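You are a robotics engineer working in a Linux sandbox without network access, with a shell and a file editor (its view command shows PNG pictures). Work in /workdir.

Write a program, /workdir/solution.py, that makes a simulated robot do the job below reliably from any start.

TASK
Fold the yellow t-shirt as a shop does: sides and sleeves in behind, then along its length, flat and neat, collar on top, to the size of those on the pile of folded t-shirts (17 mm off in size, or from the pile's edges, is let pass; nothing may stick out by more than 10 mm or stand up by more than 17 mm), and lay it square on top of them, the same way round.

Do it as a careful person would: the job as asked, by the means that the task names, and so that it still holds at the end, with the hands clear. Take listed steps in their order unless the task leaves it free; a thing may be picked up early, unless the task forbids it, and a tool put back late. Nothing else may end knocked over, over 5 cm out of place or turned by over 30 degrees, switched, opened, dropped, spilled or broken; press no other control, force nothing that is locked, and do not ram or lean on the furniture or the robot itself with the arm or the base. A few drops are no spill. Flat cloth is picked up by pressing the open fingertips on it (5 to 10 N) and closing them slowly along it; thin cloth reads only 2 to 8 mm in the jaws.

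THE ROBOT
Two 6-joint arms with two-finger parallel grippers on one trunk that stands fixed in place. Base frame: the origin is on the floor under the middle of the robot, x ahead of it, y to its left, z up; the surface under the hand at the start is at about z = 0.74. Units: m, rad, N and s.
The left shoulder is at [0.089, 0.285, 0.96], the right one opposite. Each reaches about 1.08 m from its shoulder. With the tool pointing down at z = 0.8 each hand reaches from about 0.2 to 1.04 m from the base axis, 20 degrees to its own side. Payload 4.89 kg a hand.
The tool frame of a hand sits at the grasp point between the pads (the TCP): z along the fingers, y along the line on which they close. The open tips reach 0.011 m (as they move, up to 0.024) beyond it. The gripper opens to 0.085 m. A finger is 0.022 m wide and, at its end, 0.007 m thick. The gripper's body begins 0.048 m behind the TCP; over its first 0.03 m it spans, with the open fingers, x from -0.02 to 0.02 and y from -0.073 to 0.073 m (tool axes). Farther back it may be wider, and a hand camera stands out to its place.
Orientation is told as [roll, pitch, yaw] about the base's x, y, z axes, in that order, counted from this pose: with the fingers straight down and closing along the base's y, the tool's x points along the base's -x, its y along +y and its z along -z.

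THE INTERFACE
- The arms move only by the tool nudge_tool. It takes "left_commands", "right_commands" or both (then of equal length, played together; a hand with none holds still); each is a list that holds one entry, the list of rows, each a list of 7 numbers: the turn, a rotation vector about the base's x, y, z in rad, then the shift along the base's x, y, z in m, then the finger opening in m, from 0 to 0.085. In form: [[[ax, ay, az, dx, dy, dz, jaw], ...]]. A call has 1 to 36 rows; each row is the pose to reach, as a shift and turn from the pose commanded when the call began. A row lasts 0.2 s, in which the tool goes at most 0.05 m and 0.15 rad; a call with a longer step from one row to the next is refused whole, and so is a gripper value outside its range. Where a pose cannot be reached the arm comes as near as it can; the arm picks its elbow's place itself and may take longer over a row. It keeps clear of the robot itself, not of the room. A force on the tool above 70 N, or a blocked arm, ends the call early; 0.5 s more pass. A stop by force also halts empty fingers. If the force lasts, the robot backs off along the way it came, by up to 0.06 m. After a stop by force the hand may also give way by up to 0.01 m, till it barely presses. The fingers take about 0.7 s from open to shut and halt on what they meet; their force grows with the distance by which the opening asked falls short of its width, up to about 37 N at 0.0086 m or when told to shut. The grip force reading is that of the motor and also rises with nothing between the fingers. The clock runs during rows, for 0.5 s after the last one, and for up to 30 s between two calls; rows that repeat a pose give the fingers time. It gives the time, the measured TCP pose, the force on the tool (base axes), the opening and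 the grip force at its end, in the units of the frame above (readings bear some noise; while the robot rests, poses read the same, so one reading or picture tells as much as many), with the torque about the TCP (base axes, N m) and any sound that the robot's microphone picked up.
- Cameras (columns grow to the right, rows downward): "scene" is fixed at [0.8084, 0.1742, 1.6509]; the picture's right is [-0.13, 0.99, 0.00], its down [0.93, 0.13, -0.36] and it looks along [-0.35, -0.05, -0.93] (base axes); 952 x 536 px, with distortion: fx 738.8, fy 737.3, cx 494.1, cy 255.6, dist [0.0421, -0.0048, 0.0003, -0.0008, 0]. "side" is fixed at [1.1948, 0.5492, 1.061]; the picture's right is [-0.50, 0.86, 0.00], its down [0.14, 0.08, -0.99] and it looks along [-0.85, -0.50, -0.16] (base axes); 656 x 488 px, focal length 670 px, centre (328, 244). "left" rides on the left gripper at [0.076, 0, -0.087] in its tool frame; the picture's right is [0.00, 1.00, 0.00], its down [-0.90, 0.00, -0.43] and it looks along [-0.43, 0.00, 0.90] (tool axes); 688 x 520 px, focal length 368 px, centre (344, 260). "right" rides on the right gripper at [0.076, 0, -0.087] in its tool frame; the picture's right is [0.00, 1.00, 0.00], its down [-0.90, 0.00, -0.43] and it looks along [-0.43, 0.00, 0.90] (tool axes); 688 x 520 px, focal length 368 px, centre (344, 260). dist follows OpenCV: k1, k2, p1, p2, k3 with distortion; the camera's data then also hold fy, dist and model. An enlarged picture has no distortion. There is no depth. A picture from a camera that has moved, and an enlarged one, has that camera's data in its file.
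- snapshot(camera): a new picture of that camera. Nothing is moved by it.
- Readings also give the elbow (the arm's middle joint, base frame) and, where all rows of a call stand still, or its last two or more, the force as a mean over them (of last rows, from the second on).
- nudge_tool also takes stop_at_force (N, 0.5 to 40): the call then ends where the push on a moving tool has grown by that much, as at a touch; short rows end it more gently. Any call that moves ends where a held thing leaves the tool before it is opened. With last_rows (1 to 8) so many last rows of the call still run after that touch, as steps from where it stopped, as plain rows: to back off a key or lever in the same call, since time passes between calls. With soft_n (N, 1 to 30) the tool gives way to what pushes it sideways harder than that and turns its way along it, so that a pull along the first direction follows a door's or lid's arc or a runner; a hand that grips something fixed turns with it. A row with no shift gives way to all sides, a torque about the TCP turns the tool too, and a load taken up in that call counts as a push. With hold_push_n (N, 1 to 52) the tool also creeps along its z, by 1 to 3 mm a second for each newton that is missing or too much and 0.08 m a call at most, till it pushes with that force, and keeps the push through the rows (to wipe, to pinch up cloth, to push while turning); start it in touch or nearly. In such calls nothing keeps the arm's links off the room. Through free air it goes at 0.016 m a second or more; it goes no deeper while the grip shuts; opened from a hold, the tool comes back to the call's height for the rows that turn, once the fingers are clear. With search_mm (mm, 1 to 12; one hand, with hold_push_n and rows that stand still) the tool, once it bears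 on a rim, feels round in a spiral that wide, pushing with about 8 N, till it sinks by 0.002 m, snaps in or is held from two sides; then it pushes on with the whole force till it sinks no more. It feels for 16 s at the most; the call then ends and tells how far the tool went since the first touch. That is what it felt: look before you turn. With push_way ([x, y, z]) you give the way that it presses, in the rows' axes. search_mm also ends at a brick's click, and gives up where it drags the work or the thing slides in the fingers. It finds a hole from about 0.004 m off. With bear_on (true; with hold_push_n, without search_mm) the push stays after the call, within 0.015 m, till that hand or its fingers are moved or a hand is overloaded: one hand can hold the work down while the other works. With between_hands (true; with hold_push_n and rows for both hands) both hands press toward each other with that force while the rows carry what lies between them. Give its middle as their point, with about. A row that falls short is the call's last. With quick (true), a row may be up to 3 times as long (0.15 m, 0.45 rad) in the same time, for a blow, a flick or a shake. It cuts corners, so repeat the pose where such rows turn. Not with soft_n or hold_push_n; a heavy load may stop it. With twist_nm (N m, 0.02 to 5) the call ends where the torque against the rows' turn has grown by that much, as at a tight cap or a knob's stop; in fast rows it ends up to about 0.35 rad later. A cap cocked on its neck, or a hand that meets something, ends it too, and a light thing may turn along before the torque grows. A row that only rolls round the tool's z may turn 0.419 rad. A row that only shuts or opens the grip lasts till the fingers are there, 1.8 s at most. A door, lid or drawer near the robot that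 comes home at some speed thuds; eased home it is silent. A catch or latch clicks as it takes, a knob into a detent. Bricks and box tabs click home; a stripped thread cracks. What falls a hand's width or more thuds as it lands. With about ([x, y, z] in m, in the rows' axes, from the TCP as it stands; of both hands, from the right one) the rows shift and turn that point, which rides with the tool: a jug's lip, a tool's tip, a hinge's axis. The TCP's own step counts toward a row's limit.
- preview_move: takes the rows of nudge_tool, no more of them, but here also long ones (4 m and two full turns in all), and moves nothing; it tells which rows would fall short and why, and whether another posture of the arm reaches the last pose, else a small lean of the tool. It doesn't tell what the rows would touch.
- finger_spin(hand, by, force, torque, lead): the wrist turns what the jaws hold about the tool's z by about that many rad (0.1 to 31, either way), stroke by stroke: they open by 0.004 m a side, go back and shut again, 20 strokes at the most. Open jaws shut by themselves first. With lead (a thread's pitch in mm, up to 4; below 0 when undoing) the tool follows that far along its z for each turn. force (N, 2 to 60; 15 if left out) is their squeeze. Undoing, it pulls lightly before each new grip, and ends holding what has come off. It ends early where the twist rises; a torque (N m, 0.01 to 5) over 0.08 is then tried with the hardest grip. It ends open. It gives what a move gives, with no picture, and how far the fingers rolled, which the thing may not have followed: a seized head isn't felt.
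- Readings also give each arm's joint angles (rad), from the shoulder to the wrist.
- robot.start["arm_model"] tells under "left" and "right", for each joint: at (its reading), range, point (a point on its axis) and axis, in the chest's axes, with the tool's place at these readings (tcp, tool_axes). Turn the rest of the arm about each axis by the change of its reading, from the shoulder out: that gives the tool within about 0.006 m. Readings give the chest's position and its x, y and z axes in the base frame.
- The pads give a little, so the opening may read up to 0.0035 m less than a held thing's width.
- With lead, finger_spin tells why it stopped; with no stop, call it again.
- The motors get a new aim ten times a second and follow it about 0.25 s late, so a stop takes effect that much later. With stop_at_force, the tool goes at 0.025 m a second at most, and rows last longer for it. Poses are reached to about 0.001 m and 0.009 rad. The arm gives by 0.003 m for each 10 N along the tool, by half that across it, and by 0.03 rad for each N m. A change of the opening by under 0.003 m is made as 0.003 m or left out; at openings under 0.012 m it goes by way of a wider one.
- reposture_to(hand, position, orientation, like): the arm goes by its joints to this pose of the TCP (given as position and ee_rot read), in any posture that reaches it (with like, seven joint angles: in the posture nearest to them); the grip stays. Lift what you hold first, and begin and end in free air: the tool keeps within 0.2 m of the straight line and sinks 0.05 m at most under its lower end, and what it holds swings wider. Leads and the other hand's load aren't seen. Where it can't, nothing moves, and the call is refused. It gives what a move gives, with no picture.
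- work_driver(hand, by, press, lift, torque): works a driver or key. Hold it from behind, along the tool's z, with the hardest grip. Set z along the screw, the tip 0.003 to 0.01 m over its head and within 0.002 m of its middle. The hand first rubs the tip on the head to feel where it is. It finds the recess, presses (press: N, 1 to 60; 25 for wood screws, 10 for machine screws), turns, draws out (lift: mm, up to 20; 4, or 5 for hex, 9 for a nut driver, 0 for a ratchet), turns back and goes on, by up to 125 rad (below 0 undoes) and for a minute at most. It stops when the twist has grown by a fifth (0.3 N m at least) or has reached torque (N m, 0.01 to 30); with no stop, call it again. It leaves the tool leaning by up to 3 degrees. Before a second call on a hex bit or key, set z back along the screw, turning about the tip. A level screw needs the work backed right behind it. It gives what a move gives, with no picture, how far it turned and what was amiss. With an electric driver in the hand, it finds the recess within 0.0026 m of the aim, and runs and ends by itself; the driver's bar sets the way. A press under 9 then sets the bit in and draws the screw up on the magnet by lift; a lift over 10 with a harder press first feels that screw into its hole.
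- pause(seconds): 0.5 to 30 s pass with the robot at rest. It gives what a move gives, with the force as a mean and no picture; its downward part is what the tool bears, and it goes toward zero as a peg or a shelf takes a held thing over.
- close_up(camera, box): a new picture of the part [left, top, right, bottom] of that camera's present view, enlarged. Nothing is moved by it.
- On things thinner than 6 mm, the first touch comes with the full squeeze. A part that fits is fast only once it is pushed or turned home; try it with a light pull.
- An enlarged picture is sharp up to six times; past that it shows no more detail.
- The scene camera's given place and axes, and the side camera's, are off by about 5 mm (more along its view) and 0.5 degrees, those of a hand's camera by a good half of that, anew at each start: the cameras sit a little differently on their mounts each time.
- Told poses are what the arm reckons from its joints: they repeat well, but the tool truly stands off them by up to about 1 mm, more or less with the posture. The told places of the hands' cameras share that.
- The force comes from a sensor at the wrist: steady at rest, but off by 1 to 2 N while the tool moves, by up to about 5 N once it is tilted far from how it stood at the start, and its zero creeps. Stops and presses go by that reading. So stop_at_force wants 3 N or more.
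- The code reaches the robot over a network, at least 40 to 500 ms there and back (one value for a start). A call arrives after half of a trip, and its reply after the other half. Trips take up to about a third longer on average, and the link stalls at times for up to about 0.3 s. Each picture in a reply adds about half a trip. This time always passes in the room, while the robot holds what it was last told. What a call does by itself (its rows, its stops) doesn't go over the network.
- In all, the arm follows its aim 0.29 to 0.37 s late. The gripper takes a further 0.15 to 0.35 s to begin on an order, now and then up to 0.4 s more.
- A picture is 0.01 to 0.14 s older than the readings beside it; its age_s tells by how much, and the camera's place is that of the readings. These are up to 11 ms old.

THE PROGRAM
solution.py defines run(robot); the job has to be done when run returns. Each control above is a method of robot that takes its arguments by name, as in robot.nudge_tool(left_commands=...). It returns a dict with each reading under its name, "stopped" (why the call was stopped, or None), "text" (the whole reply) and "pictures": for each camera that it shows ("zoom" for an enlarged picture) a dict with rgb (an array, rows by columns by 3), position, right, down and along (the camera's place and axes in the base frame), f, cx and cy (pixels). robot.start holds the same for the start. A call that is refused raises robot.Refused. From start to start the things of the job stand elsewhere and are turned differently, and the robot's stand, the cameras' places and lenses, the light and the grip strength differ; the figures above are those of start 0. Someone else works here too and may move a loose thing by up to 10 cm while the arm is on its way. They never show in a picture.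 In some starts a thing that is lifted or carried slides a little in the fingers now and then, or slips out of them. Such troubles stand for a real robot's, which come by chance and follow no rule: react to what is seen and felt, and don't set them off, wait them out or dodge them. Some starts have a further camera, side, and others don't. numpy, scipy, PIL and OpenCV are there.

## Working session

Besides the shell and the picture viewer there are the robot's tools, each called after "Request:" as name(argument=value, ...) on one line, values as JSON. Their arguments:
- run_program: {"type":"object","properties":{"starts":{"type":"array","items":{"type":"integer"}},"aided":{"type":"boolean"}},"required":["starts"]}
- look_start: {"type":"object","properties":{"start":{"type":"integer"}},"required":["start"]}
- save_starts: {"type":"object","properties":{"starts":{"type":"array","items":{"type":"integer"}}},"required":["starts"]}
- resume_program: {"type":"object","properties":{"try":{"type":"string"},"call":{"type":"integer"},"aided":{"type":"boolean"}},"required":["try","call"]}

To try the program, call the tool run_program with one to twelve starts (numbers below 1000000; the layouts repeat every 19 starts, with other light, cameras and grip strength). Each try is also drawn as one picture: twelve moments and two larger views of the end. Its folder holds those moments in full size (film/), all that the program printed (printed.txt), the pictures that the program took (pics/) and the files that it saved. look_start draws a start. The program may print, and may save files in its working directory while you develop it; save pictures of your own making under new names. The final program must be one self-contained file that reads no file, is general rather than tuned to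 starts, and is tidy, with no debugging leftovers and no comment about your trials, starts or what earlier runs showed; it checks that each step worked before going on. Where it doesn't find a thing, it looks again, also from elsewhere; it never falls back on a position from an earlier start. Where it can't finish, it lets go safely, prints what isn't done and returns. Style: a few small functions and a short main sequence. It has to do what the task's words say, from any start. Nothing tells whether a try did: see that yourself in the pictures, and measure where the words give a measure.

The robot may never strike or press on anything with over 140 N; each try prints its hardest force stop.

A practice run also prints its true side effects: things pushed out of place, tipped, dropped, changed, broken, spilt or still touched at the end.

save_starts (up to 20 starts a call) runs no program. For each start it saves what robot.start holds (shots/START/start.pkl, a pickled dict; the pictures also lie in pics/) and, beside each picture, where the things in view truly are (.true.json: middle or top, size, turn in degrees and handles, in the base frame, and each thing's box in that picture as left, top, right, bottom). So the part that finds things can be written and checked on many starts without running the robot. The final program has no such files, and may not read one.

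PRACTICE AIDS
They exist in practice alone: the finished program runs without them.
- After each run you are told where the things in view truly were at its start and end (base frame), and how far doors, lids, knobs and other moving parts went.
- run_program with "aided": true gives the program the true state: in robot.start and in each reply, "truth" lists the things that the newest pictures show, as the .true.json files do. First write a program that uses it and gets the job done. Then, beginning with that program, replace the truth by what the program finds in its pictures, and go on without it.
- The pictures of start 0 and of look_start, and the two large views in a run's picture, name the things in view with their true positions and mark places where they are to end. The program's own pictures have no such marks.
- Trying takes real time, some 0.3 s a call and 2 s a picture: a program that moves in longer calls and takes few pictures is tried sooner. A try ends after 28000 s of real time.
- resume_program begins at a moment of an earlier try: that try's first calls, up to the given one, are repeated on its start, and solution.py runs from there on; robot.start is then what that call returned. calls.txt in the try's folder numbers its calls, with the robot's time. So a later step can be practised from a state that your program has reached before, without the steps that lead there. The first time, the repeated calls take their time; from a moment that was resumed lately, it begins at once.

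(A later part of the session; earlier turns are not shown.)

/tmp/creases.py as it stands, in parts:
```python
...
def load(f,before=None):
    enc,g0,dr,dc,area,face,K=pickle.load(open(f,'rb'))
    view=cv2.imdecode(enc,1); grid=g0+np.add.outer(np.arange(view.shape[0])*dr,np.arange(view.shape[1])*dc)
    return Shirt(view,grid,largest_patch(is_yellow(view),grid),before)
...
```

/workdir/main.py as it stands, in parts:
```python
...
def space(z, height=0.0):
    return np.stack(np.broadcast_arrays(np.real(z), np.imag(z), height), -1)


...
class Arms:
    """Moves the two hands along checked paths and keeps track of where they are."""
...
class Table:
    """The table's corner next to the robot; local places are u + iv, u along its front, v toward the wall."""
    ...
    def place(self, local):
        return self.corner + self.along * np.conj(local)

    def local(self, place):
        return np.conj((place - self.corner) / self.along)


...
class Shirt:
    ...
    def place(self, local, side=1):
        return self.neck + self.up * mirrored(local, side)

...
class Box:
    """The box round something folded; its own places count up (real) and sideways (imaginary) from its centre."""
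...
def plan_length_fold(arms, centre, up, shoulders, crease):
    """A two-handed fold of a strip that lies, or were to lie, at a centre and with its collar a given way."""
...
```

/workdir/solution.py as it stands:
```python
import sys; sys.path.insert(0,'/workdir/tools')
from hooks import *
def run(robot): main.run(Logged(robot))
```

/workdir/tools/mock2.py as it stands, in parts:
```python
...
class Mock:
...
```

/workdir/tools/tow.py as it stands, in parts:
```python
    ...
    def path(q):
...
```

```bash
cd /workdir; cat tools/hooks.py; cat tools/mock3.py
```

```text
import sys,time,os,re,json; sys.path.insert(0,'/workdir')
import numpy as np, cv2, main
from main import *
def say(*a):
    with open('log.txt','a') as f: print(*a,file=f)
main.print=lambda *a:say('   PRINT',*a)
def start_no(): return int(re.findall(r'start(\d+)',os.getcwd())[-1])
def start_data(i=None):
    import pickle
    return pickle.load(open(f'/workdir/shots/{(start_no() if i is None else i)%19}/start.pkl','rb'))
def saved_table(i=None):
    s=start_data(i); return Table([s['pictures'][c] for c in ('scene','left','right')])
S=SimpleNamespace(n=0,k=0,truth={},t0=time.time(),arms=None)
def keep(r):
    for t in (r.get('truth') or []): S.truth[t['name']]=t
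def truth(name):
    for n,t in S.truth.items():
        if name in n: return t
def caller():
    f=sys._getframe(2); out=[]
    while f and len(out)<6:
        n=f.f_code.co_name
        if n not in('play','move','picture','<lambda>','call','run','<genexpr>','<listcomp>','<module>','wrapped') and not n.startswith('_'): out.append(n)
        f=f.f_back
    return '<'.join(out[:3])
class Logged:
    def __init__(s,r):
        s.r=r; s.start=r.start; s.Refused=r.Refused; keep(r.start); say('begin',time.ctime())
    def __getattr__(s,name):
        def call(**kw):
            r=getattr(s.r,name)(**kw); S.n+=1; keep(r); t=truth('yellow')
            if name=='nudge_tool':
                say(f"[{S.n} t={r.get('clock')} w={time.time()-S.t0:.0f}] {caller()}",*[f"| {h[0]} {r[h+'_position']} F{r[h+'_force']} j{r[h+'_gripper_width']}" for h in HANDS if h+'_commands' in kw],(r.get('stopped') or '')[:110])
            else: say(f'[{S.n}] {name}',kw,caller())
            if t and name!='nudge_tool': say('      K',t.get('own_corners'),'n',t.get('neck'),'top',t['top_z'],'open',t.get('lies_open'),'c',t.get('centre'))
            return r
        return call
def save(name,rgb):
    S.k+=1; cv2.imwrite(f'top{S.k:02d}_{name}.png',rgb[...,::-1])
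def px(grid,z):
    a=(z-grid[0,0]); return int(round(dot(a,grid[0,1]-grid[0,0])/abs(grid[0,1]-grid[0,0])**2)),int(round(dot(a,grid[1,0]-grid[0,0])/abs(grid[1,0]-grid[0,0])**2))
def wrap(owner,name,after=None,before=None):
    f=getattr(owner,name)
    def wrapped(*a,**k):
        if before: before(*a,**k)
        r=f(*a,**k)
        if after: after(r,*a,**k)
        return r
    setattr(owner,name,wrapped)
def _shirt(r,s,view,grid,patch,before=None):
    im=view.copy()
    for q,m in list(zip(s.neck+s.up*PATTERN.points,s.met))[::3]: cv2.circle(im,px(grid,q),2,(0,255,0) if m>.5 else (255,0,0),-1)
    cv2.putText(im,'%d %s'%(s.match,'%.1f'%s.unevenness()),(90,1070),0,1.3,(0,255,255),2)
    save('shirt',im[380:,40:720])
    say('   SHIRT area %.3f up %s score %.0f uneven %.2f collar %.2f at %s dir %.0f'%(patch.area,s.face_up,s.match,s.unevenness(),s.collar.match,np.round(S.arms.table.local(s.centre),2),np.degrees(np.angle(np.conj(s.up/S.arms.table.along)))))
wrap(Shirt,'__init__',_shirt)
def _seen(r,*a,**k): S.view,S.grid=r[:2]
wrap(main,'see_yellow',_seen)
def _arms(r,s,*a): S.arms=s
wrap(Arms,'__init__',_arms)
def _plan(arms,plan):
    t=arms.table; say('   PLAN cost %.2f end %s forward %.0f grips'%(plan.cost,np.round(t.local(plan.end),3),np.degrees(np.angle(np.conj(plan.forward/t.along)))),{h:(complex(np.round(t.local(plane(q)),3)),q[3:6].round(2).tolist()) for h,q in plan.grips.items()})
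wrap(main,'lay_out',before=_plan)
def _pp(r,arms,a,b,along,level,turn=0.,**k): S.way,S.turn=[a,b],turn
wrap(main,'plan_press',_pp)
def _slide(arms,plan,force=4): say('   SLIDE',np.round(arms.table.local(np.array(S.way)),2),round(S.turn,2),force,plan and {h:'lean %.2f'%length(np.array(p)[:,4:6]).max() for h,p in plan[1].items()})
wrap(main,'slide',before=_slide)
def _pinch(arms,grips,out): say('   PINCH',{h:(complex(np.round(arms.table.local(plane(q)),3)),'lean %.2f'%length(q[4:6])) for h,q in grips.items()})
wrap(main,'pinch',before=_pinch)
def _pile(p,arms): S.pile=p; say('   PILE',np.round(p.centre,3),'local',np.round(arms.table.local(p.centre),3),'yaw %.1f size %.3f %.3f h %.3f'%(np.degrees(np.angle(p.up/1j)),p.length,p.width,p.height))
wrap(main,'see_pile',_pile)
def show_box(b,name,other=None):
    c=b if other is None else other
    g=c.centre+c.up*np.add.outer(np.arange(1,-1,-1/250),1j*np.arange(1,-1,-1/250))*(0.24 if b.length>0.3 else 0.16)
    rows,cols=(((g-S.grid[0,0])/(e-S.grid[0,0])).real.astype(np.float32) for e in (S.grid[1,0],S.grid[0,1]))
    im=cv2.remap(S.view,cols,rows,cv2.INTER_CUBIC)
    for x,col in ((b,(0,255,0)),(other,(255,0,0))):
        if x is not None: cv2.polylines(im,[np.array([px(g,x.place(a*x.length/2+1j*k*x.width/2)) for a,k in ((1,1),(1,-1),(-1,-1),(-1,1))])],True,col,1)
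    t=truth('yellow'); top=t['top_z'] if t else 0
    cv2.putText(im,'%.0fx%.0f out %.0f top %.0f'%(1000*b.length,1000*b.width,1000*b.sticks_out(),1000*(top-.74)),(5,490),0,0.9,(0,0,255),2)
    save(name,im); say('   BOX',name,'%.3f x %.3f'%(b.length,b.width),'extent',np.round([b.outline.real.min(),b.outline.imag.min(),b.outline.imag.max()],3),'top %.3f'%top,'local',np.round(S.arms.table.local(b.centre),3))
wrap(main,'fold_sides',lambda r,*a:show_box(r,'strip'))
wrap(main,'fold_length',lambda r,*a:show_box(r,'bundle'))
def marks(name,b):
    t=truth('yellow')
    if not t: return
    P=np.array(t['own_corners']+[t['neck']]); z=(plane(P)-b.centre)/b.up
    say('   MARKS',name,*['%s(%.0f,%.0f,%.0f)'%(n,1000*w.real,1000*w.imag,1000*(h-.74)) for n,w,h in zip('hem hem cuff cuff neck'.split(),z,P[:,2])])
def _topview(r,pictures,grid,height): S.last=(r,grid)
wrap(main,'top_view',_topview)
def _relief(r,*a): S.relief=r
wrap(main,'relief',_relief)
def _over(b,arms,place,up,base):
    S.view,S.grid=S.last; ground=.041*(base>0); inner=cv2.erode(b.patch.filled.astype(np.uint8), np.ones((15, 15))) > 0; R=S.relief-ground
    im=cv2.applyColorMap(np.clip(R/.05*255,0,255).astype(np.uint8),cv2.COLORMAP_JET)*b.patch.filled[...,None]; cv2.circle(im,px(S.grid,b.peak),6,(255,255,255),2)
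    t=truth('yellow'); top=1000*(t['top_z']-.74-ground) if t else 0
    cv2.putText(im,'pk %.0f med %.0f true %.0f'%(1000*R[inner].max(),1000*np.median(R[inner]),top),(55,345),0,.7,(255,255,255),2); save('relief',im[50:350,50:350,::-1])
    say('   RELIEF peak %.0f at %s med %.0f true %.0f'%(1000*R[inner].max(),np.round(1000*(b.peak-b.centre)/b.up),1000*np.median(R[inner]),top))
wrap(main,'look_over',_over)
def _stacked(b,arms,p):
    show_box(b,'onpile',p)
    say('   RESULT off',np.round(1000*(b.centre-p.centre)/p.up,1),'turn %.1f'%np.degrees(np.angle(b.up/p.up)),'misfit %.0f'%(1000*misfit(b,p))); marks('onpile',b); piles('stacked')
wrap(main,'see_stacked',_stacked)
wrap(main,'shovel',before=lambda arms,places,*a:say('   SHOVEL',np.round(arms.table.local(places[[0,-1]]),2)))
def _lined(b,*a):
    if not hasattr(b,'shown'): b.shown=1; show_box(b,'lined'); marks('lined',b)
wrap(main,'line_up',_lined)
def _tow(r,arms,b,p,*a): side_at(arms.robot,p.centre,0.79,0.17,'landed')
wrap(main,'tow',_tow)
def piles(name):
    say('   PILES',name,[(n.split()[1],t.get('centre'),t.get('yaw')) for n,t in S.truth.items() if 'folded' in n])
    b,y=truth('blue'),truth('yellow')
    if b and y and name=='stacked':
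        up=1j*np.exp(1j*np.radians(b['yaw'])); z=(plane(np.array([y['centre'],y['neck']]))-plane(np.array(b['centre'])))/up; say('   TRUE middle,neck on blue',np.round(1000*z),'blue',b['centre'][:2],b['yaw'])
wrap(main,'settle',lambda r,arms,p:(side_at(arms.robot,p.centre,0.79,0.17,'end'),piles('settled')))
wrap(main,'see_pile',lambda *a:piles('seen'))
wrap(main,'plan_stacking',lambda r,arms,b,p:say('   DEPOT',np.round(arms.table.local(np.array(r[:2])),3),r[2]))
def why(arms,paths,start=None):
    rows=timed(start or arms.aim,paths); B={}; out={}
    for h in HANDS:
        span,roll,B[h]=posture(h,rows[h])
        out[h]=dict(span=span.max().round(3),roll=abs(roll).max().round(2),wall=(TABLE_DEPTH-arms.table.local(plane(B[h])).imag-RADII).min().round(3),table=((B[h][:,5:,2]-RADII[5:]).min()-TABLE_Z).round(3))
    ap=length(B['left'][:,:,None]-B['right'][:,None])-RADII[:,None]-RADII
    return {h:{k:float(v) for k,v in o.items()} for h,o in out.items()},float(ap.min().round(3)),[int(i) for i in np.unravel_index(ap.argmin(),ap.shape)]
def _easiest(r,arms,options):
    if r is None:
        rest={h:rest_pose(arms,h) for h in HANDS}; S.quiet or say('   NO OPTION of',len(options))
        for o in sorted(options,key=lambda o:o[0])[:0 if S.quiet else 2]: say('   WHY',list(o[1]),why(arms,{h:p[1:] for h,p in o[1].items()},{**rest,**{h:p[0] for h,p in o[1].items()}}))
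wrap(main,'easiest',_easiest)
_move=Arms.move
def move(s,paths,*a,**k):
    try: return _move(s,paths,*a,**k)
    except Setback as e:
        if 'no room' in str(e): say('   NOROOM',caller(),why(s,paths),'from',{h:s.aim[h].round(2).tolist() for h in HANDS},'now %.3f'%clearance(s.pose,s.table),'to',{h:p[-1].round(2).tolist() for h,p in paths.items()})
        raise
Arms.move=move
main.watch=lambda arms,place,name:side_at(arms.robot,place,0.79,0.17,name)
def side_at(robot,place,z,size=0.22,name='side'):
    p=robot.start['pictures'].get('side')
    if p is None: return
    c,r=project(p,space(np.array([place]),z)); w=p['f']*size/length(space(place,z)-p['position']); H,W=p['rgb'].shape[:2]
    box=[int(np.clip(c[0]-w,0,W-20)),int(np.clip(r[0]-w*.75,0,H-20)),int(np.clip(c[0]+w,20,W)),int(np.clip(r[0]+w*.75,20,H))]
    try: save('v'+name,robot.close_up(camera='side',box=box)['pictures']['zoom']['rgb'])
    except robot.Refused as e: say('refused',e)
def sweep(pictures,grid,low,high,step=0.0015,win=7):
    hs=np.arange(low,high,step); score=[]
    for h in hs:
        V=[]
        for p in pictures:
            g=cv2.remap(p['rgb'].astype(np.float32).sum(2),*project(p,space(grid,TABLE_Z+h)),cv2.INTER_LINEAR)
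            g=cv2.GaussianBlur(g,(0,0),0.8)-cv2.GaussianBlur(g,(0,0),3); V.append(g/np.sqrt(cv2.GaussianBlur(g*g,(0,0),win/2)+0.3))
        score.append(cv2.GaussianBlur(sum(a*b for a,b in zip(V,V[1:])),(0,0),win/2))
    score=np.array(score); return hs[score.argmax(0)],score.max(0)/(len(pictures)-1)
def parts(rows,table):
    out={}; balls={}
    for h in HANDS:
        span,roll,balls[h]=posture(h,rows[h]); wrist=balls[h][:,WRIST]
        ob=np.hypot(np.maximum(0,wrist[...,0]-BEAM_FRONT),np.maximum(0,wrist[...,2]-BEAM_TOP))
        d=dict(reach=10*(ARM_SPAN+.006-span),near=span-LEAST_SPAN,roll=.3*(3-abs(roll)),wall=(TABLE_DEPTH-table.local(plane(balls[h])).imag-RADII).min(1),
               table=(balls[h][:,5:,2]-RADII[5:]).min(1)-TABLE_Z+.01,beam=(np.minimum(ob,abs(plane(wrist)-MAST)-.03)-RADII[WRIST]).min(1),
               shoulder=(length(wrist[:,:,None]-balls[h][:,None,SHOULDER])-RADII[WRIST][:,None]-RADII[SHOULDER]).min((1,2)),axis=abs(plane(wrist[:,8])-BASE[h])-.18)
        out.update({h[0]+'.'+k:v for k,v in d.items()})
    out['arms']=(length(balls['left'][:,:,None]-balls['right'][:,None])-RADII[:,None]-RADII).min((1,2))
    return ' '.join('%s %.3f@%.1f'%(k,v.min(),v.argmin()/len(v)) for k,v in out.items() if v.min()<.02)

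S.quiet=0
def _fp(r,*a): S.quiet=0; say('   PLACE %.1f'%r[0],r[1] and np.round(S.arms.table.local(r[1]),3))
wrap(main,'folding_place',_fp,lambda *a:setattr(S,'quiet',1))
wrap(main,'fold',before=lambda arms,p:p and say('   FOLD cost %.1f'%p[0],{h[0]:round(float(dot(plane(within_reach(h,q[-2])[0][4:6]),p[2][h][1])),2) for h,q in p[1].items()}))
"""dry run with a synthetic cloth: python3 tools/mock3.py START..."""
import sys,os,pickle,glob,json,time; sys.path[:0]=['/workdir/tools','/workdir']
import numpy as np, cv2
from mock2 import Mock,R0
import solution, hooks; from hooks import *
G=np.add.outer(np.arange(-0.1,1.4,0.001),1j*np.arange(-1,1,0.001))
def look(im,z): return cv2.remap(im,((z.imag+1)*1000).astype(np.float32),((z.real+0.1)*1000).astype(np.float32),cv2.INTER_NEAREST)
def poly(z): return cv2.fillPoly(np.zeros(G.shape,np.uint8),[np.c_[(z.imag+1)*1000,(z.real+.1)*1000].round().astype(np.int32)],1)
half=np.array([z for _,z in HALF_OUTLINE]); OUT=np.r_[half,np.conj(half[::-1])]
W=SimpleNamespace()
def flat(neck,up,face): W.mask=poly(neck+up*OUT); W.face=face; W.print=neck-0.15*up; W.h=0.003; W.heap=None
class M(Mock):
    def snapshot(s,camera):
        if camera not in HANDS: return dict(s.st)
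        R=s.R[camera]; pos=s.p[camera]+R@[0.076,0,-0.087]
        p=dict(position=pos,right=R@[0,1,0],down=R@[-.9026,0,-.4305],along=R@[-.4305,0,.9026],f=368,cx=344,cy=260)
        c,r=np.meshgrid(np.arange(688),np.arange(520)); d=p['along']+((c-344)/368)[...,None]*p['right']+((r-260)/368)[...,None]*p['down']
        hit=lambda h:plane(pos+d*((TABLE_Z+h-pos[2])/np.minimum(d[...,2],-1e-3))[...,None])
        im=np.full((520,688,3),(190,185,175),np.uint8)
        z=hit(0.033); on=look(W.pile,z)>0; im[on]=(60,90,170); im[on&(abs(z-W.pc)<0.03)]=(200,60,60)
        z=hit(W.h); on=look(W.mask,z)>0; im[on]=(220,170,40)
        if W.face: im[on&(abs(z-W.print)<0.03)]=(30,60,160)
        p['rgb']=im; return dict(s.st,pictures={camera:p})
def laid(r,arms,plan):
    if plan.body is None:
        k=np.argmin([abs(plane(q)-W.cuff) for q in plan.grips.values()]); sg=SIDE[list(plan.grips)[k]]
        cuff=plan.end+sg*0.25*plan.turned
        for side in (1,-1):
            a,b=mirrored(CUFF_TOP,side),mirrored(HEM_CORNER,-side)
            up=-sg*plan.turned/unit(b-a); neck=cuff-up*a
            if dot(neck-plan.end,plan.forward)<0: break
        flat(neck,up,side*W.sg>0); W.mask*=(dot(G-plan.end,plan.forward)<0.02)
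    else: flat(plan.end+0.085*plan.forward,plan.forward,not W.face)
def planned(r,*a): pass
def slid(r,arms,plan,force=4):
    place,goal,turn=S.way[0],S.way[-1],S.turn
    if force>5: W.pile=look(W.pile,G-goal+place); W.pc+=goal-place; return
    W.mask=look(W.mask,(G-goal)*np.exp(-1j*turn)+place); W.print=goal+(W.print-place)*np.exp(1j*turn); W.heap=W.heap and (W.heap[0],goal+(W.heap[1]-place)*np.exp(1j*turn),W.heap[2]); W.cuff=goal+(W.cuff-place)*np.exp(1j*turn)
wrap(main,'plan_fold',planned); wrap(main,'slide',slid)
def folded(r,arms,plan):
    e=list(plan[2].values())[0]; crease,square=(e[0]+e[2])/2,unit(e[0]-e[2])
    if W.mask.sum()<76000: crease=crease+.03*square
    if len(plan[1])==1 and not W.__dict__.pop('half',0): W.half=1; W.mask=W.mask*((dot(G-crease,square)<0)|(abs(G-plane(list(plan[1].values())[0][0]))>0.17)).astype(np.uint8)
    else:
        keep=dot(G-crease,square)<0; W.mask=(W.mask|look(W.mask,G-2*dot(G-crease,square)*square))*keep.astype(np.uint8)
        if W.mask.sum()<60000: W.face=True; W.print=G[W.mask>0].mean()
def stacked(r,arms,bundle,pile,*a,**k): W.mask=look(W.mask,(G-pile.centre)/pile.up*bundle.up+bundle.centre); W.h=.05; W.print=pile.centre
def pushed(r,arms,places,*a): d=(places[2]-places[1])*(len(places)==4); W.pile=look(W.pile,G-d); W.mask=look(W.mask,G-d); W.pc+=d; W.print+=d
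wrap(main,'shovel',pushed); wrap(main,'lay_out',laid); wrap(main,'fold',folded); wrap(main,'tow',stacked)
for st in map(int,sys.argv[1:]):
    d=f'/tmp/runs/999_start{st}'; os.makedirs(d,exist_ok=True); os.chdir(d); os.system('rm -f *'); S.k=S.n=0; np.random.seed(st); W.sg=1 if st%38<19 else -1
    seen=pickle.load(open(f'/workdir/runs/025_start{st%19}/seen.pkl','rb')); P=seen['pile']; W.pile=poly(P.points); W.pc=P.centre
    W.mask=poly(seen['shirt'][2].points); W.face=False; W.h=0.003; W.print=0; W.heap=None
    m=M(st,[]); t=time.time()
    real=main.see_shirt; first=[1]
    def see(arms,before=None):
        r=real(arms,before)
        if first:
            first.clear(); seen['shirt'][2].tree=cKDTree(space(seen['shirt'][2].points)); r=Shirt(*seen['shirt']); a,b=max(combinations(r.corners(),2),key=lambda ab:abs(ab[0][0]-ab[1][0])+ab[0][2]+ab[1][2]); W.cuff=min((a[0],b[0]),key=lambda z:S.arms.table.local(z).real)
            return r
        return r
    main.see_shirt=see; solution.run(m); main.see_shirt=real
    print('=====',st,'clock',m.st['clock'],'cpu %.0f'%(time.time()-t),flush=True); os.system(r'grep -v "^\[" log.txt | grep -v "   K " | grep -v "^begin\|WHY\|PILES\|MARKS\|NO OPTION" | uniq -c | cut -c5- | sed "s/{.neck.*//" | cut -c1-170 | head -60')
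```

```bash
cd /workdir; timeout 550 python3 tools/mock3.py 4 10 2>&1 | tail -100 | cut -c1-160
```

```text
===== 4 clock 175.5 cpu 98
  1    PILE (0.913+0.236j) local (0.623+0.226j) yaw -124.3 size 0.229 0.187 h 0.032
  1    SHIRT area 0.036 up False score 97 uneven 18.94 collar 0.53 at (0.32+0.25j) dir 86
  1    SHIRT area 0.035 up False score 99 uneven 18.94 collar 0.53 at (0.32+0.25j) dir 86
  1    PLAN cost 0.24 end (0.4+0.27j) forward 15 grips {'left': ((0.376+0.167j), [0.03, -0.01, -0.05]), 'right': ((0.195+0.309j), [-0.38, 0.0, 0.05])}
  1    PINCH {'left': ((0.376+0.167j), 'lean 0.05'), 'right': ((0.195+0.309j), 'lean 0.05')}
  1    SHIRT area 0.111 up True score 331 uneven 7.23 collar 1.00 at (0.29+0.24j) dir 157
  1    PLAN cost 10.20 end (0.4+0.27j) forward 25 grips {'left': ((0.137+0.14j), [2.22, 0.04, 0.03]), 'right': ((0.269+0.455j), [0.13, -0.01, 0.05])}
  1    PINCH {'left': ((0.137+0.14j), 'lean 0.05'), 'right': ((0.269+0.455j), 'lean 0.05')}
  1    SHIRT area 0.140 up False score 402 uneven 0.65 collar 0.96 at (0.29+0.22j) dir 24
  1    FOLD cost 0.5 {'l': 0.24, 'r': 0.6}
  1    PINCH {'left': ((0.426+0.044j), 'lean 0.24'), 'right': ((0.177+0.005j), 'lean 0.05')}
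  1    SHIRT area 0.105 up False score 271 uneven 4.26 collar 0.93 at (0.27+0.26j) dir 24
  1    FOLD cost 3.0 {'r': 0.24, 'l': 0.6}
  1    PINCH {'right': ((0.246+0.438j), 'lean 0.24'), 'left': ((0.054+0.276j), 'lean 0.25')}
  1    SHIRT area 0.070 up False score 139 uneven 9.05 collar 0.93 at (0.29+0.22j) dir 24
  1    BOX strip 0.420 x 0.169 extent [-0.21  -0.096  0.096] top 0.813 local (0.287+0.218j)
  1    PLACE 1.6 (0.26+0.33j)
  1    SLIDE [0.29+0.22j 0.26+0.35j] 0.0 4 {'right': 'lean 0.00'}
  1    PLACE 1.5 (0.26+0.36j)
  1    SLIDE [0.25+0.34j 0.27+0.38j] 0.0 4 {'right': 'lean 0.00'}
  1    PLACE 1.5 (0.26+0.36j)
  1    SLIDE [0.27+0.37j 0.25+0.34j] 0.0 4 {'right': 'lean 0.00'}
  1    PLACE 1.5 (0.26+0.36j)
  1    SLIDE [0.25+0.35j 0.27+0.37j] 0.0 4 {'right': 'lean 0.00'}
  1    PLACE 1.5 (0.26+0.36j)
  1    SLIDE [0.27+0.37j 0.25+0.35j] 0.0 4 {'right': 'lean 0.00'}
  1    PRINT Setback: the collar end does not fold over
===== 10 clock 314.9 cpu 89
  1    PILE (0.926+0.24j) local (0.631+0.284j) yaw -120.5 size 0.228 0.187 h 0.034
  2    SHIRT area 0.035 up False score 97 uneven 18.94 collar 0.56 at (0.35+0.16j) dir 57
  1    PLAN cost 0.04 end (0.4+0.29j) forward 15 grips {'left': ((0.352+0.059j), [0.65, 0.01, -0.05]), 'right': ((0.274+0.271j), [0.23, -0.03, 0.04])}
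  1    PINCH {'left': ((0.352+0.059j), 'lean 0.05'), 'right': ((0.274+0.271j), 'lean 0.05')}
  1    SHIRT area 0.111 up True score 329 uneven 7.34 collar 0.96 at (0.29+0.26j) dir 157
  1    PLAN cost 6.32 end (0.4+0.31j) forward 25 grips {'left': ((0.137+0.16j), [-0.93, 0.04, 0.03]), 'right': ((0.269+0.475j), [0.13, -0.01, 0.05])}
  1    PINCH {'left': ((0.137+0.16j), 'lean 0.05'), 'right': ((0.269+0.475j), 'lean 0.05')}
  1    SHIRT area 0.140 up False score 404 uneven 0.68 collar 0.96 at (0.29+0.26j) dir 25
  1    FOLD cost 0.5 {'l': 0.27, 'r': 0.6}
  1    PINCH {'left': ((0.426+0.084j), 'lean 0.24'), 'right': ((0.177+0.046j), 'lean 0.05')}
  1    SHIRT area 0.105 up False score 270 uneven 4.33 collar 0.89 at (0.27+0.3j) dir 25
  1    FOLD cost 3.0 {'r': 0.25, 'l': 0.6}
  1    PINCH {'right': ((0.246+0.478j), 'lean 0.24'), 'left': ((0.054+0.316j), 'lean 0.25')}
  1    SHIRT area 0.069 up False score 137 uneven 9.10 collar 0.89 at (0.29+0.26j) dir 25
  1    BOX strip 0.419 x 0.169 extent [-0.21  -0.095  0.095] top 0.813 local (0.286+0.258j)
  1    PLACE 2.4 (0.24+0.3j)
  1    SLIDE [0.29+0.26j 0.23+0.31j] 0.0 4 {'right': 'lean 0.00'}
  1    PLACE 0.4 (0.28+0.33j)
  1    SLIDE [0.22+0.31j 0.3 +0.34j] 0.0 4 {'right': 'lean 0.00'}
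  1    PLACE 0.2 (0.28+0.33j)
  1    SLIDE [0.29+0.33j 0.26+0.32j] 0.0 4 {'right': 'lean 0.00'}
  1    PLACE 1.2 (0.26+0.3j)
  1    SLIDE [0.26+0.32j 0.26+0.28j] 0.0 4 {'right': 'lean 0.00'}
  1    FOLD cost 1.3 {'l': 0.6, 'r': 0.6}
  1    PINCH {'left': ((0.447+0.293j), 'lean 0.25'), 'right': ((0.387+0.421j), 'lean 0.25')}
  1    RELIEF peak 64 at (84-51j) med 8 true 73
  1    BOX bundle 0.215 x 0.178 extent [-0.108 -0.094  0.094] top 0.813 local (0.149+0.233j)
  1    PILE (0.926+0.24j) local (0.631+0.284j) yaw -120.5 size 0.228 0.187 h 0.034
  1    DEPOT [0.553+0.15j  0.354+0.449j] 0.27
  1    SLIDE [0.16+0.24j 0.35+0.43j] 2.26 4 {'right': 'lean 0.00'}
  1    BOX lined 0.214 x 0.174 extent [-0.108 -0.092  0.092] top 0.813 local (0.35+0.448j)
  1    SLIDE [0.61+0.29j 0.53+0.15j] 0.0 16 {'left': 'lean 0.00'}
  1    PILE (0.776+0.282j) local (0.553+0.149j) yaw -120.5 size 0.228 0.187 h 0.034
  1    SLIDE [0.35+0.43j 0.62+0.4j ] 0.0 4 {'left': 'lean 0.32'}
  1    BOX lined 0.214 x 0.173 extent [-0.107 -0.092  0.091] top 0.813 local (0.623+0.404j)
  1    PINCH {'left': ((0.593+0.307j), 'lean 0.20')}
  1    RELIEF peak 62 at (85+49j) med 11 true 32
  1    BOX onpile 0.218 x 0.178 extent [-0.11  -0.095  0.095] top 0.813 local (0.557+0.155j)
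  1    RESULT off (6.8+2.1j) turn -0.0 misfit 12
  1    RELIEF peak 62 at (85+49j) med 11 true 32
  1    BOX onpile 0.218 x 0.178 extent [-0.11  -0.095  0.095] top 0.813 local (0.557+0.155j)
  1    RESULT off (6.8+2.1j) turn -0.0 misfit 12
  1    RELIEF peak 62 at (85+49j) med 11 true 32
  1    BOX onpile 0.218 x 0.178 extent [-0.11  -0.095  0.095] top 0.813 local (0.557+0.155j)
  1    RESULT off (6.8+2.1j) turn -0.0 misfit 12
  1    RELIEF peak 62 at (85+49j) med 11 true 32
  1    BOX onpile 0.218 x 0.178 extent [-0.11  -0.095  0.095] top 0.813 local (0.557+0.155j)
  1    RESULT off (6.8+2.1j) turn -0.0 misfit 12
  1    RELIEF peak 62 at (85+49j) med 11 true 32
  1    BOX onpile 0.218 x 0.178 extent [-0.11  -0.095  0.095] top 0.813 local (0.557+0.155j)
  1    RESULT off (6.8+2.1j) turn -0.0 misfit 12
  1    SHOVEL [0.47+0.01j 0.56+0.16j]
  1    RELIEF peak 62 at (75+40j) med 11 true 32
  1    BOX onpile 0.217 x 0.178 extent [-0.11  -0.095  0.094] top 0.813 local (0.636+0.293j)
  1    RESULT off (9.5+3j) turn -0.1 misfit 15
```

```bash
cd /workdir; cat > /tmp/feasL.py <<'EOF'
import sys,os,pickle,time; sys.path[:0]=['/workdir/tools','/workdir']
import numpy as np
from mock2 import Mock
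import main; from main import *
st=int(sys.argv[1]); deg=float(sys.argv[2]); obst=int(sys.argv[3])
s=pickle.load(open(f'/workdir/shots/{st%19}/start.pkl','rb'))
table=Table([s['pictures'][c] for c in ('scene','left','right')])
arms=Arms(Mock(st,[]),table)
P=pickle.load(open(f'/workdir/runs/025_start{st%19}/seen.pkl','rb'))['pile']
(x,y),sides,angle=cv2.minAreaRect(space(P.points)[:,:2].astype(np.float32)); axis=np.exp(1j*np.radians(angle))*(1 if sides[0]>sides[1] else 1j)
pile=Box(P,axis); pile.length,pile.width,pile.height=.229,.188,.034
if obst: table.obstacle=pile
print('pile',np.round(table.local(pile.centre),3))
up=table.along*np.exp(-1j*np.radians(deg))
sh=[.2+.074j,.2-.074j]; crease=.19-.229-.015
us=np.arange(.2,.43,.02); print('    ',*['%4.2f'%u for u in us])
for v in np.arange(.09,.40,.03):
    row=[]
    for u in us:
        p=plan_length_fold(arms,table.place(u+1j*v),up,sh,crease); row.append('%4.1f'%p[0] if p else '  - ')
    print('%.2f'%v,*row,flush=True)
EOF
(python3 /tmp/feasL.py 4 24 1 > /tmp/o1 &  python3 /tmp/feasL.py 4 24 0 > /tmp/o2; wait); cat /tmp/o1 /tmp/o2
```

```text
Traceback (most recent call last):
  File "/tmp/feasL.py", line 11, in <module>
    pile=Box(P,axis); pile.length,pile.width,pile.height=.229,.188,.034
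  File "/workdir/main.py", line 502, in __init__
    slants = [np.angle(patch.normals / (up * edge)) for edge in (1j, -1j, -1)]
                       ^^^^^^^^^^^^^
AttributeError: 'Box' object has no attribute 'normals'
Traceback (most recent call last):
  File "/tmp/feasL.py", line 11, in <module>
    pile=Box(P,axis); pile.length,pile.width,pile.height=.229,.188,.034
  File "/workdir/main.py", line 502, in __init__
    slants = [np.angle(patch.normals / (up * edge)) for edge in (1j, -1j, -1)]
                       ^^^^^^^^^^^^^
AttributeError: 'Box' object has no attribute 'normals'
```

```bash
cd /workdir; sed -i "s/^(x,y),sides.*$/pile=P/; s/^pile=Box(P,axis); /pile=P; /" /tmp/feasL.py; (python3 /tmp/feasL.py 4 24 1 > /tmp/o1 &  python3 /tmp/feasL.py 4 24 0 > /tmp/o2; wait); cat /tmp/o1 /tmp/o2
```

```text
pile (0.623+0.226j)
     0.20 0.22 0.24 0.26 0.28 0.30 0.32 0.34 0.36 0.38 0.40 0.42
0.09   -    -    -    -    -    -    -    -    -    -    -    - 
0.12   -    -    -    -    -    -    -    -    -    -    -    - 
0.15   -    -    -    -    -    -    -    -    -    -    -    - 
0.18   -    -    -    -    -    -    -    -    -    -    -    - 
0.21   -    -    -    -    -    -    -    -    -    -    -    - 
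0.24   -    -    -    -    -    -    -    -    -    -    -    - 
0.27   -    -    -    -    -    -    -    -    -    -    -    - 
0.30   -    -    -    -    -    -    -    -    -    -    -    - 
0.33   -    -    -    -    -    -    -    -    -    -    -    - 
0.36   -    -    -    -    -    -    -    -    -    -    -    - 
0.39   -    -    -    -    -    -    -    -    -    -    -    - 
pile (0.623+0.226j)
     0.20 0.22 0.24 0.26 0.28 0.30 0.32 0.34 0.36 0.38 0.40 0.42
0.09   -    -    -    -    -    -    -    -    -    -    -    - 
0.12   -    -    -    -    -    -    -    -    -    -    -    - 
0.15   -    -    -    -    -    -    -    -    -    -    -    - 
0.18   -    -    -    -   5.1  2.4  2.2  2.4  2.2   -    -    - 
0.21   -    -    -    -   5.1  2.3  1.4  1.4  1.4   -    -    - 
0.24   -    -    -    -   3.9  2.1  1.4  1.4   -    -    -    - 
0.27   -    -    -    -   3.3  4.8  1.4   -    -    -    -    - 
0.30   -    -    -    -   3.9  2.1  1.4   -    -    -    -    - 
0.33   -    -    -    -   6.0  2.1   -    -    -    -    -    - 
0.36   -    -    -    -   4.6   -    -    -    -    -    -    - 
0.39   -    -    -    -    -    -    -    -    -    -    -    - 
```

```bash
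cd /workdir; (python3 /tmp/feasL.py 4 35 1 > /tmp/o1 &  python3 /tmp/feasL.py 4 46 1 > /tmp/o2; wait); cat /tmp/o1 /tmp/o2; grep -h "PILE (" runs/044_*/log.txt | awk '{print $4,$6}' | sort | uniq | head -20; grep "BOX strip\|BOX bundle\|SHIRT" runs/044_start1/log.txt runs/044_start12/log.txt runs/044_start10/log.txt | cut -c1-150
```

```text
pile (0.623+0.226j)
     0.20 0.22 0.24 0.26 0.28 0.30 0.32 0.34 0.36 0.38 0.40 0.42
0.09   -    -    -    -    -    -    -    -    -    -    -    - 
0.12   -    -    -    -    -    -    -    -    -    -    -    - 
0.15   -    -    -    -    -    -    -    -    -    -    -    - 
0.18   -    -    -    -    -    -    -    -    -    -    -    - 
0.21   -    -    -   3.9   -    -    -    -    -    -    -    - 
0.24   -    -    -   3.9   -    -    -    -    -    -    -    - 
0.27   -    -    -   3.9  2.9   -    -    -    -    -    -    - 
0.30   -    -    -   3.7   -    -    -    -    -    -    -    - 
0.33   -    -    -   3.5  2.3   -    -    -    -    -    -    - 
0.36   -    -    -    -    -    -    -    -    -    -    -    - 
0.39   -    -    -    -    -    -    -    -    -    -    -    - 
pile (0.623+0.226j)
     0.20 0.22 0.24 0.26 0.28 0.30 0.32 0.34 0.36 0.38 0.40 0.42
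0.09   -    -    -    -    -    -    -    -    -    -    -    - 
0.12   -    -    -    -    -    -    -    -    -    -    -    - 
0.15   -    -    -    -    -    -    -    -    -    -    -    - 
0.18   -    -    -    -    -    -    -    -    -    -    -    - 
0.21   -    -    -    -    -    -    -    -    -    -    -    - 
0.24   -    -   2.4  2.4  2.4   -    -    -    -    -    -    - 
0.27   -    -   2.0  0.6  0.4   -    -    -    -    -    -    - 
0.30   -    -   2.2  0.4  0.0  0.0   -    -    -    -    -    - 
0.33   -    -    -   1.8  1.4   -   1.4   -    -    -    -    - 
0.36   -    -   3.0  1.8   -    -    -    -    -    -    -    - 
0.39   -    -    -    -    -    -    -    -    -    -    -    - 
(0.31+0.205j) -116.9
(0.362+0.238j) -127.7
(0.389+0.257j) -133.2
(0.63+0.299j) -134.0
(0.631+0.285j) -120.4
(0.637+0.156j) -119.4
(0.649+0.159j) -122.6
(0.655+0.203j) -162.5
(0.678+0.184j) -116.8
(0.678+0.185j) -116.7
(0.684+0.293j) -161.8
(0.684+0.293j) -161.9
(0.698+0.199j) -163.3
(0.717+0.188j) -127.3
(0.717+0.189j) -127.0
runs/044_start1/log.txt:   SHIRT area 0.035 up False score 101 uneven 18.94 collar 0.53 at (0.4+0.22j) dir 82
runs/044_start1/log.txt:   SHIRT area 0.095 up True score 185 uneven 11.04 collar 0.89 at (0.34+0.26j) dir 168
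runs/044_start1/log.txt:   SHIRT area 0.130 up False score 174 uneven 2.63 collar 0.46 at (0.3+0.27j) dir 28
runs/044_start1/log.txt:   SHIRT area 0.134 up False score 256 uneven 0.56 collar 0.86 at (0.31+0.27j) dir 29
runs/044_start1/log.txt:   SHIRT area 0.104 up False score 188 uneven 3.95 collar 0.76 at (0.29+0.3j) dir 29
runs/044_start1/log.txt:   SHIRT area 0.073 up False score 107 uneven 8.09 collar 0.68 at (0.31+0.27j) dir 32
runs/044_start1/log.txt:   BOX strip 0.427 x 0.180 extent [-0.218 -0.095  0.092] top 0.791 local (0.308+0.269j)
runs/044_start1/log.txt:   BOX bundle 0.217 x 0.188 extent [-0.109 -0.097  0.098] top 0.778 local (0.171+0.203j)
runs/044_start12/log.txt:   SHIRT area 0.035 up False score 103 uneven 18.94 collar 0.55 at (0.39+0.24j) dir 79
runs/044_start12/log.txt:   SHIRT area 0.100 up True score 188 uneven 10.14 collar 0.69 at (0.27+0.27j) dir 171
runs/044_start12/log.txt:   SHIRT area 0.137 up False score 225 uneven 0.76 collar 0.55 at (0.26+0.26j) dir 38
runs/044_start12/log.txt:   SHIRT area 0.106 up False score 142 uneven 4.20 collar 0.50 at (0.23+0.29j) dir 36
runs/044_start12/log.txt:   SHIRT area 0.077 up False score 93 uneven 7.46 collar 0.50 at (0.25+0.26j) dir 41
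runs/044_start12/log.txt:   SHIRT area 0.075 up False score 92 uneven 8.13 collar 0.50 at (0.25+0.26j) dir 42
runs/044_start12/log.txt:   BOX strip 0.432 x 0.182 extent [-0.219 -0.096  0.093] top 0.784 local (0.254+0.257j)
runs/044_start12/log.txt:   BOX bundle 0.217 x 0.192 extent [-0.113 -0.098  0.101] top 0.782 local (0.127+0.167j)
runs/044_start10/log.txt:   SHIRT area 0.035 up False score 98 uneven 18.94 collar 0.57 at (0.35+0.16j) dir 57
runs/044_start10/log.txt:   SHIRT area 0.103 up True score 183 uneven 9.28 collar 0.87 at (0.29+0.24j) dir 155
runs/044_start10/log.txt:   SHIRT area 0.135 up False score 241 uneven 0.67 collar 0.60 at (0.3+0.25j) dir 21
runs/044_start10/log.txt:   SHIRT area 0.104 up False score 160 uneven 4.25 collar 0.51 at (0.28+0.29j) dir 21
runs/044_start10/log.txt:   SHIRT area 0.073 up False score 96 uneven 8.44 collar 0.56 at (0.3+0.25j) dir 21
runs/044_start10/log.txt:   BOX strip 0.425 x 0.181 extent [-0.217 -0.099  0.093] top 0.781 local (0.295+0.252j)
runs/044_start10/log.txt:   BOX bundle 0.222 x 0.184 extent [-0.113 -0.093  0.095] top 0.780 local (0.147+0.199j)
```

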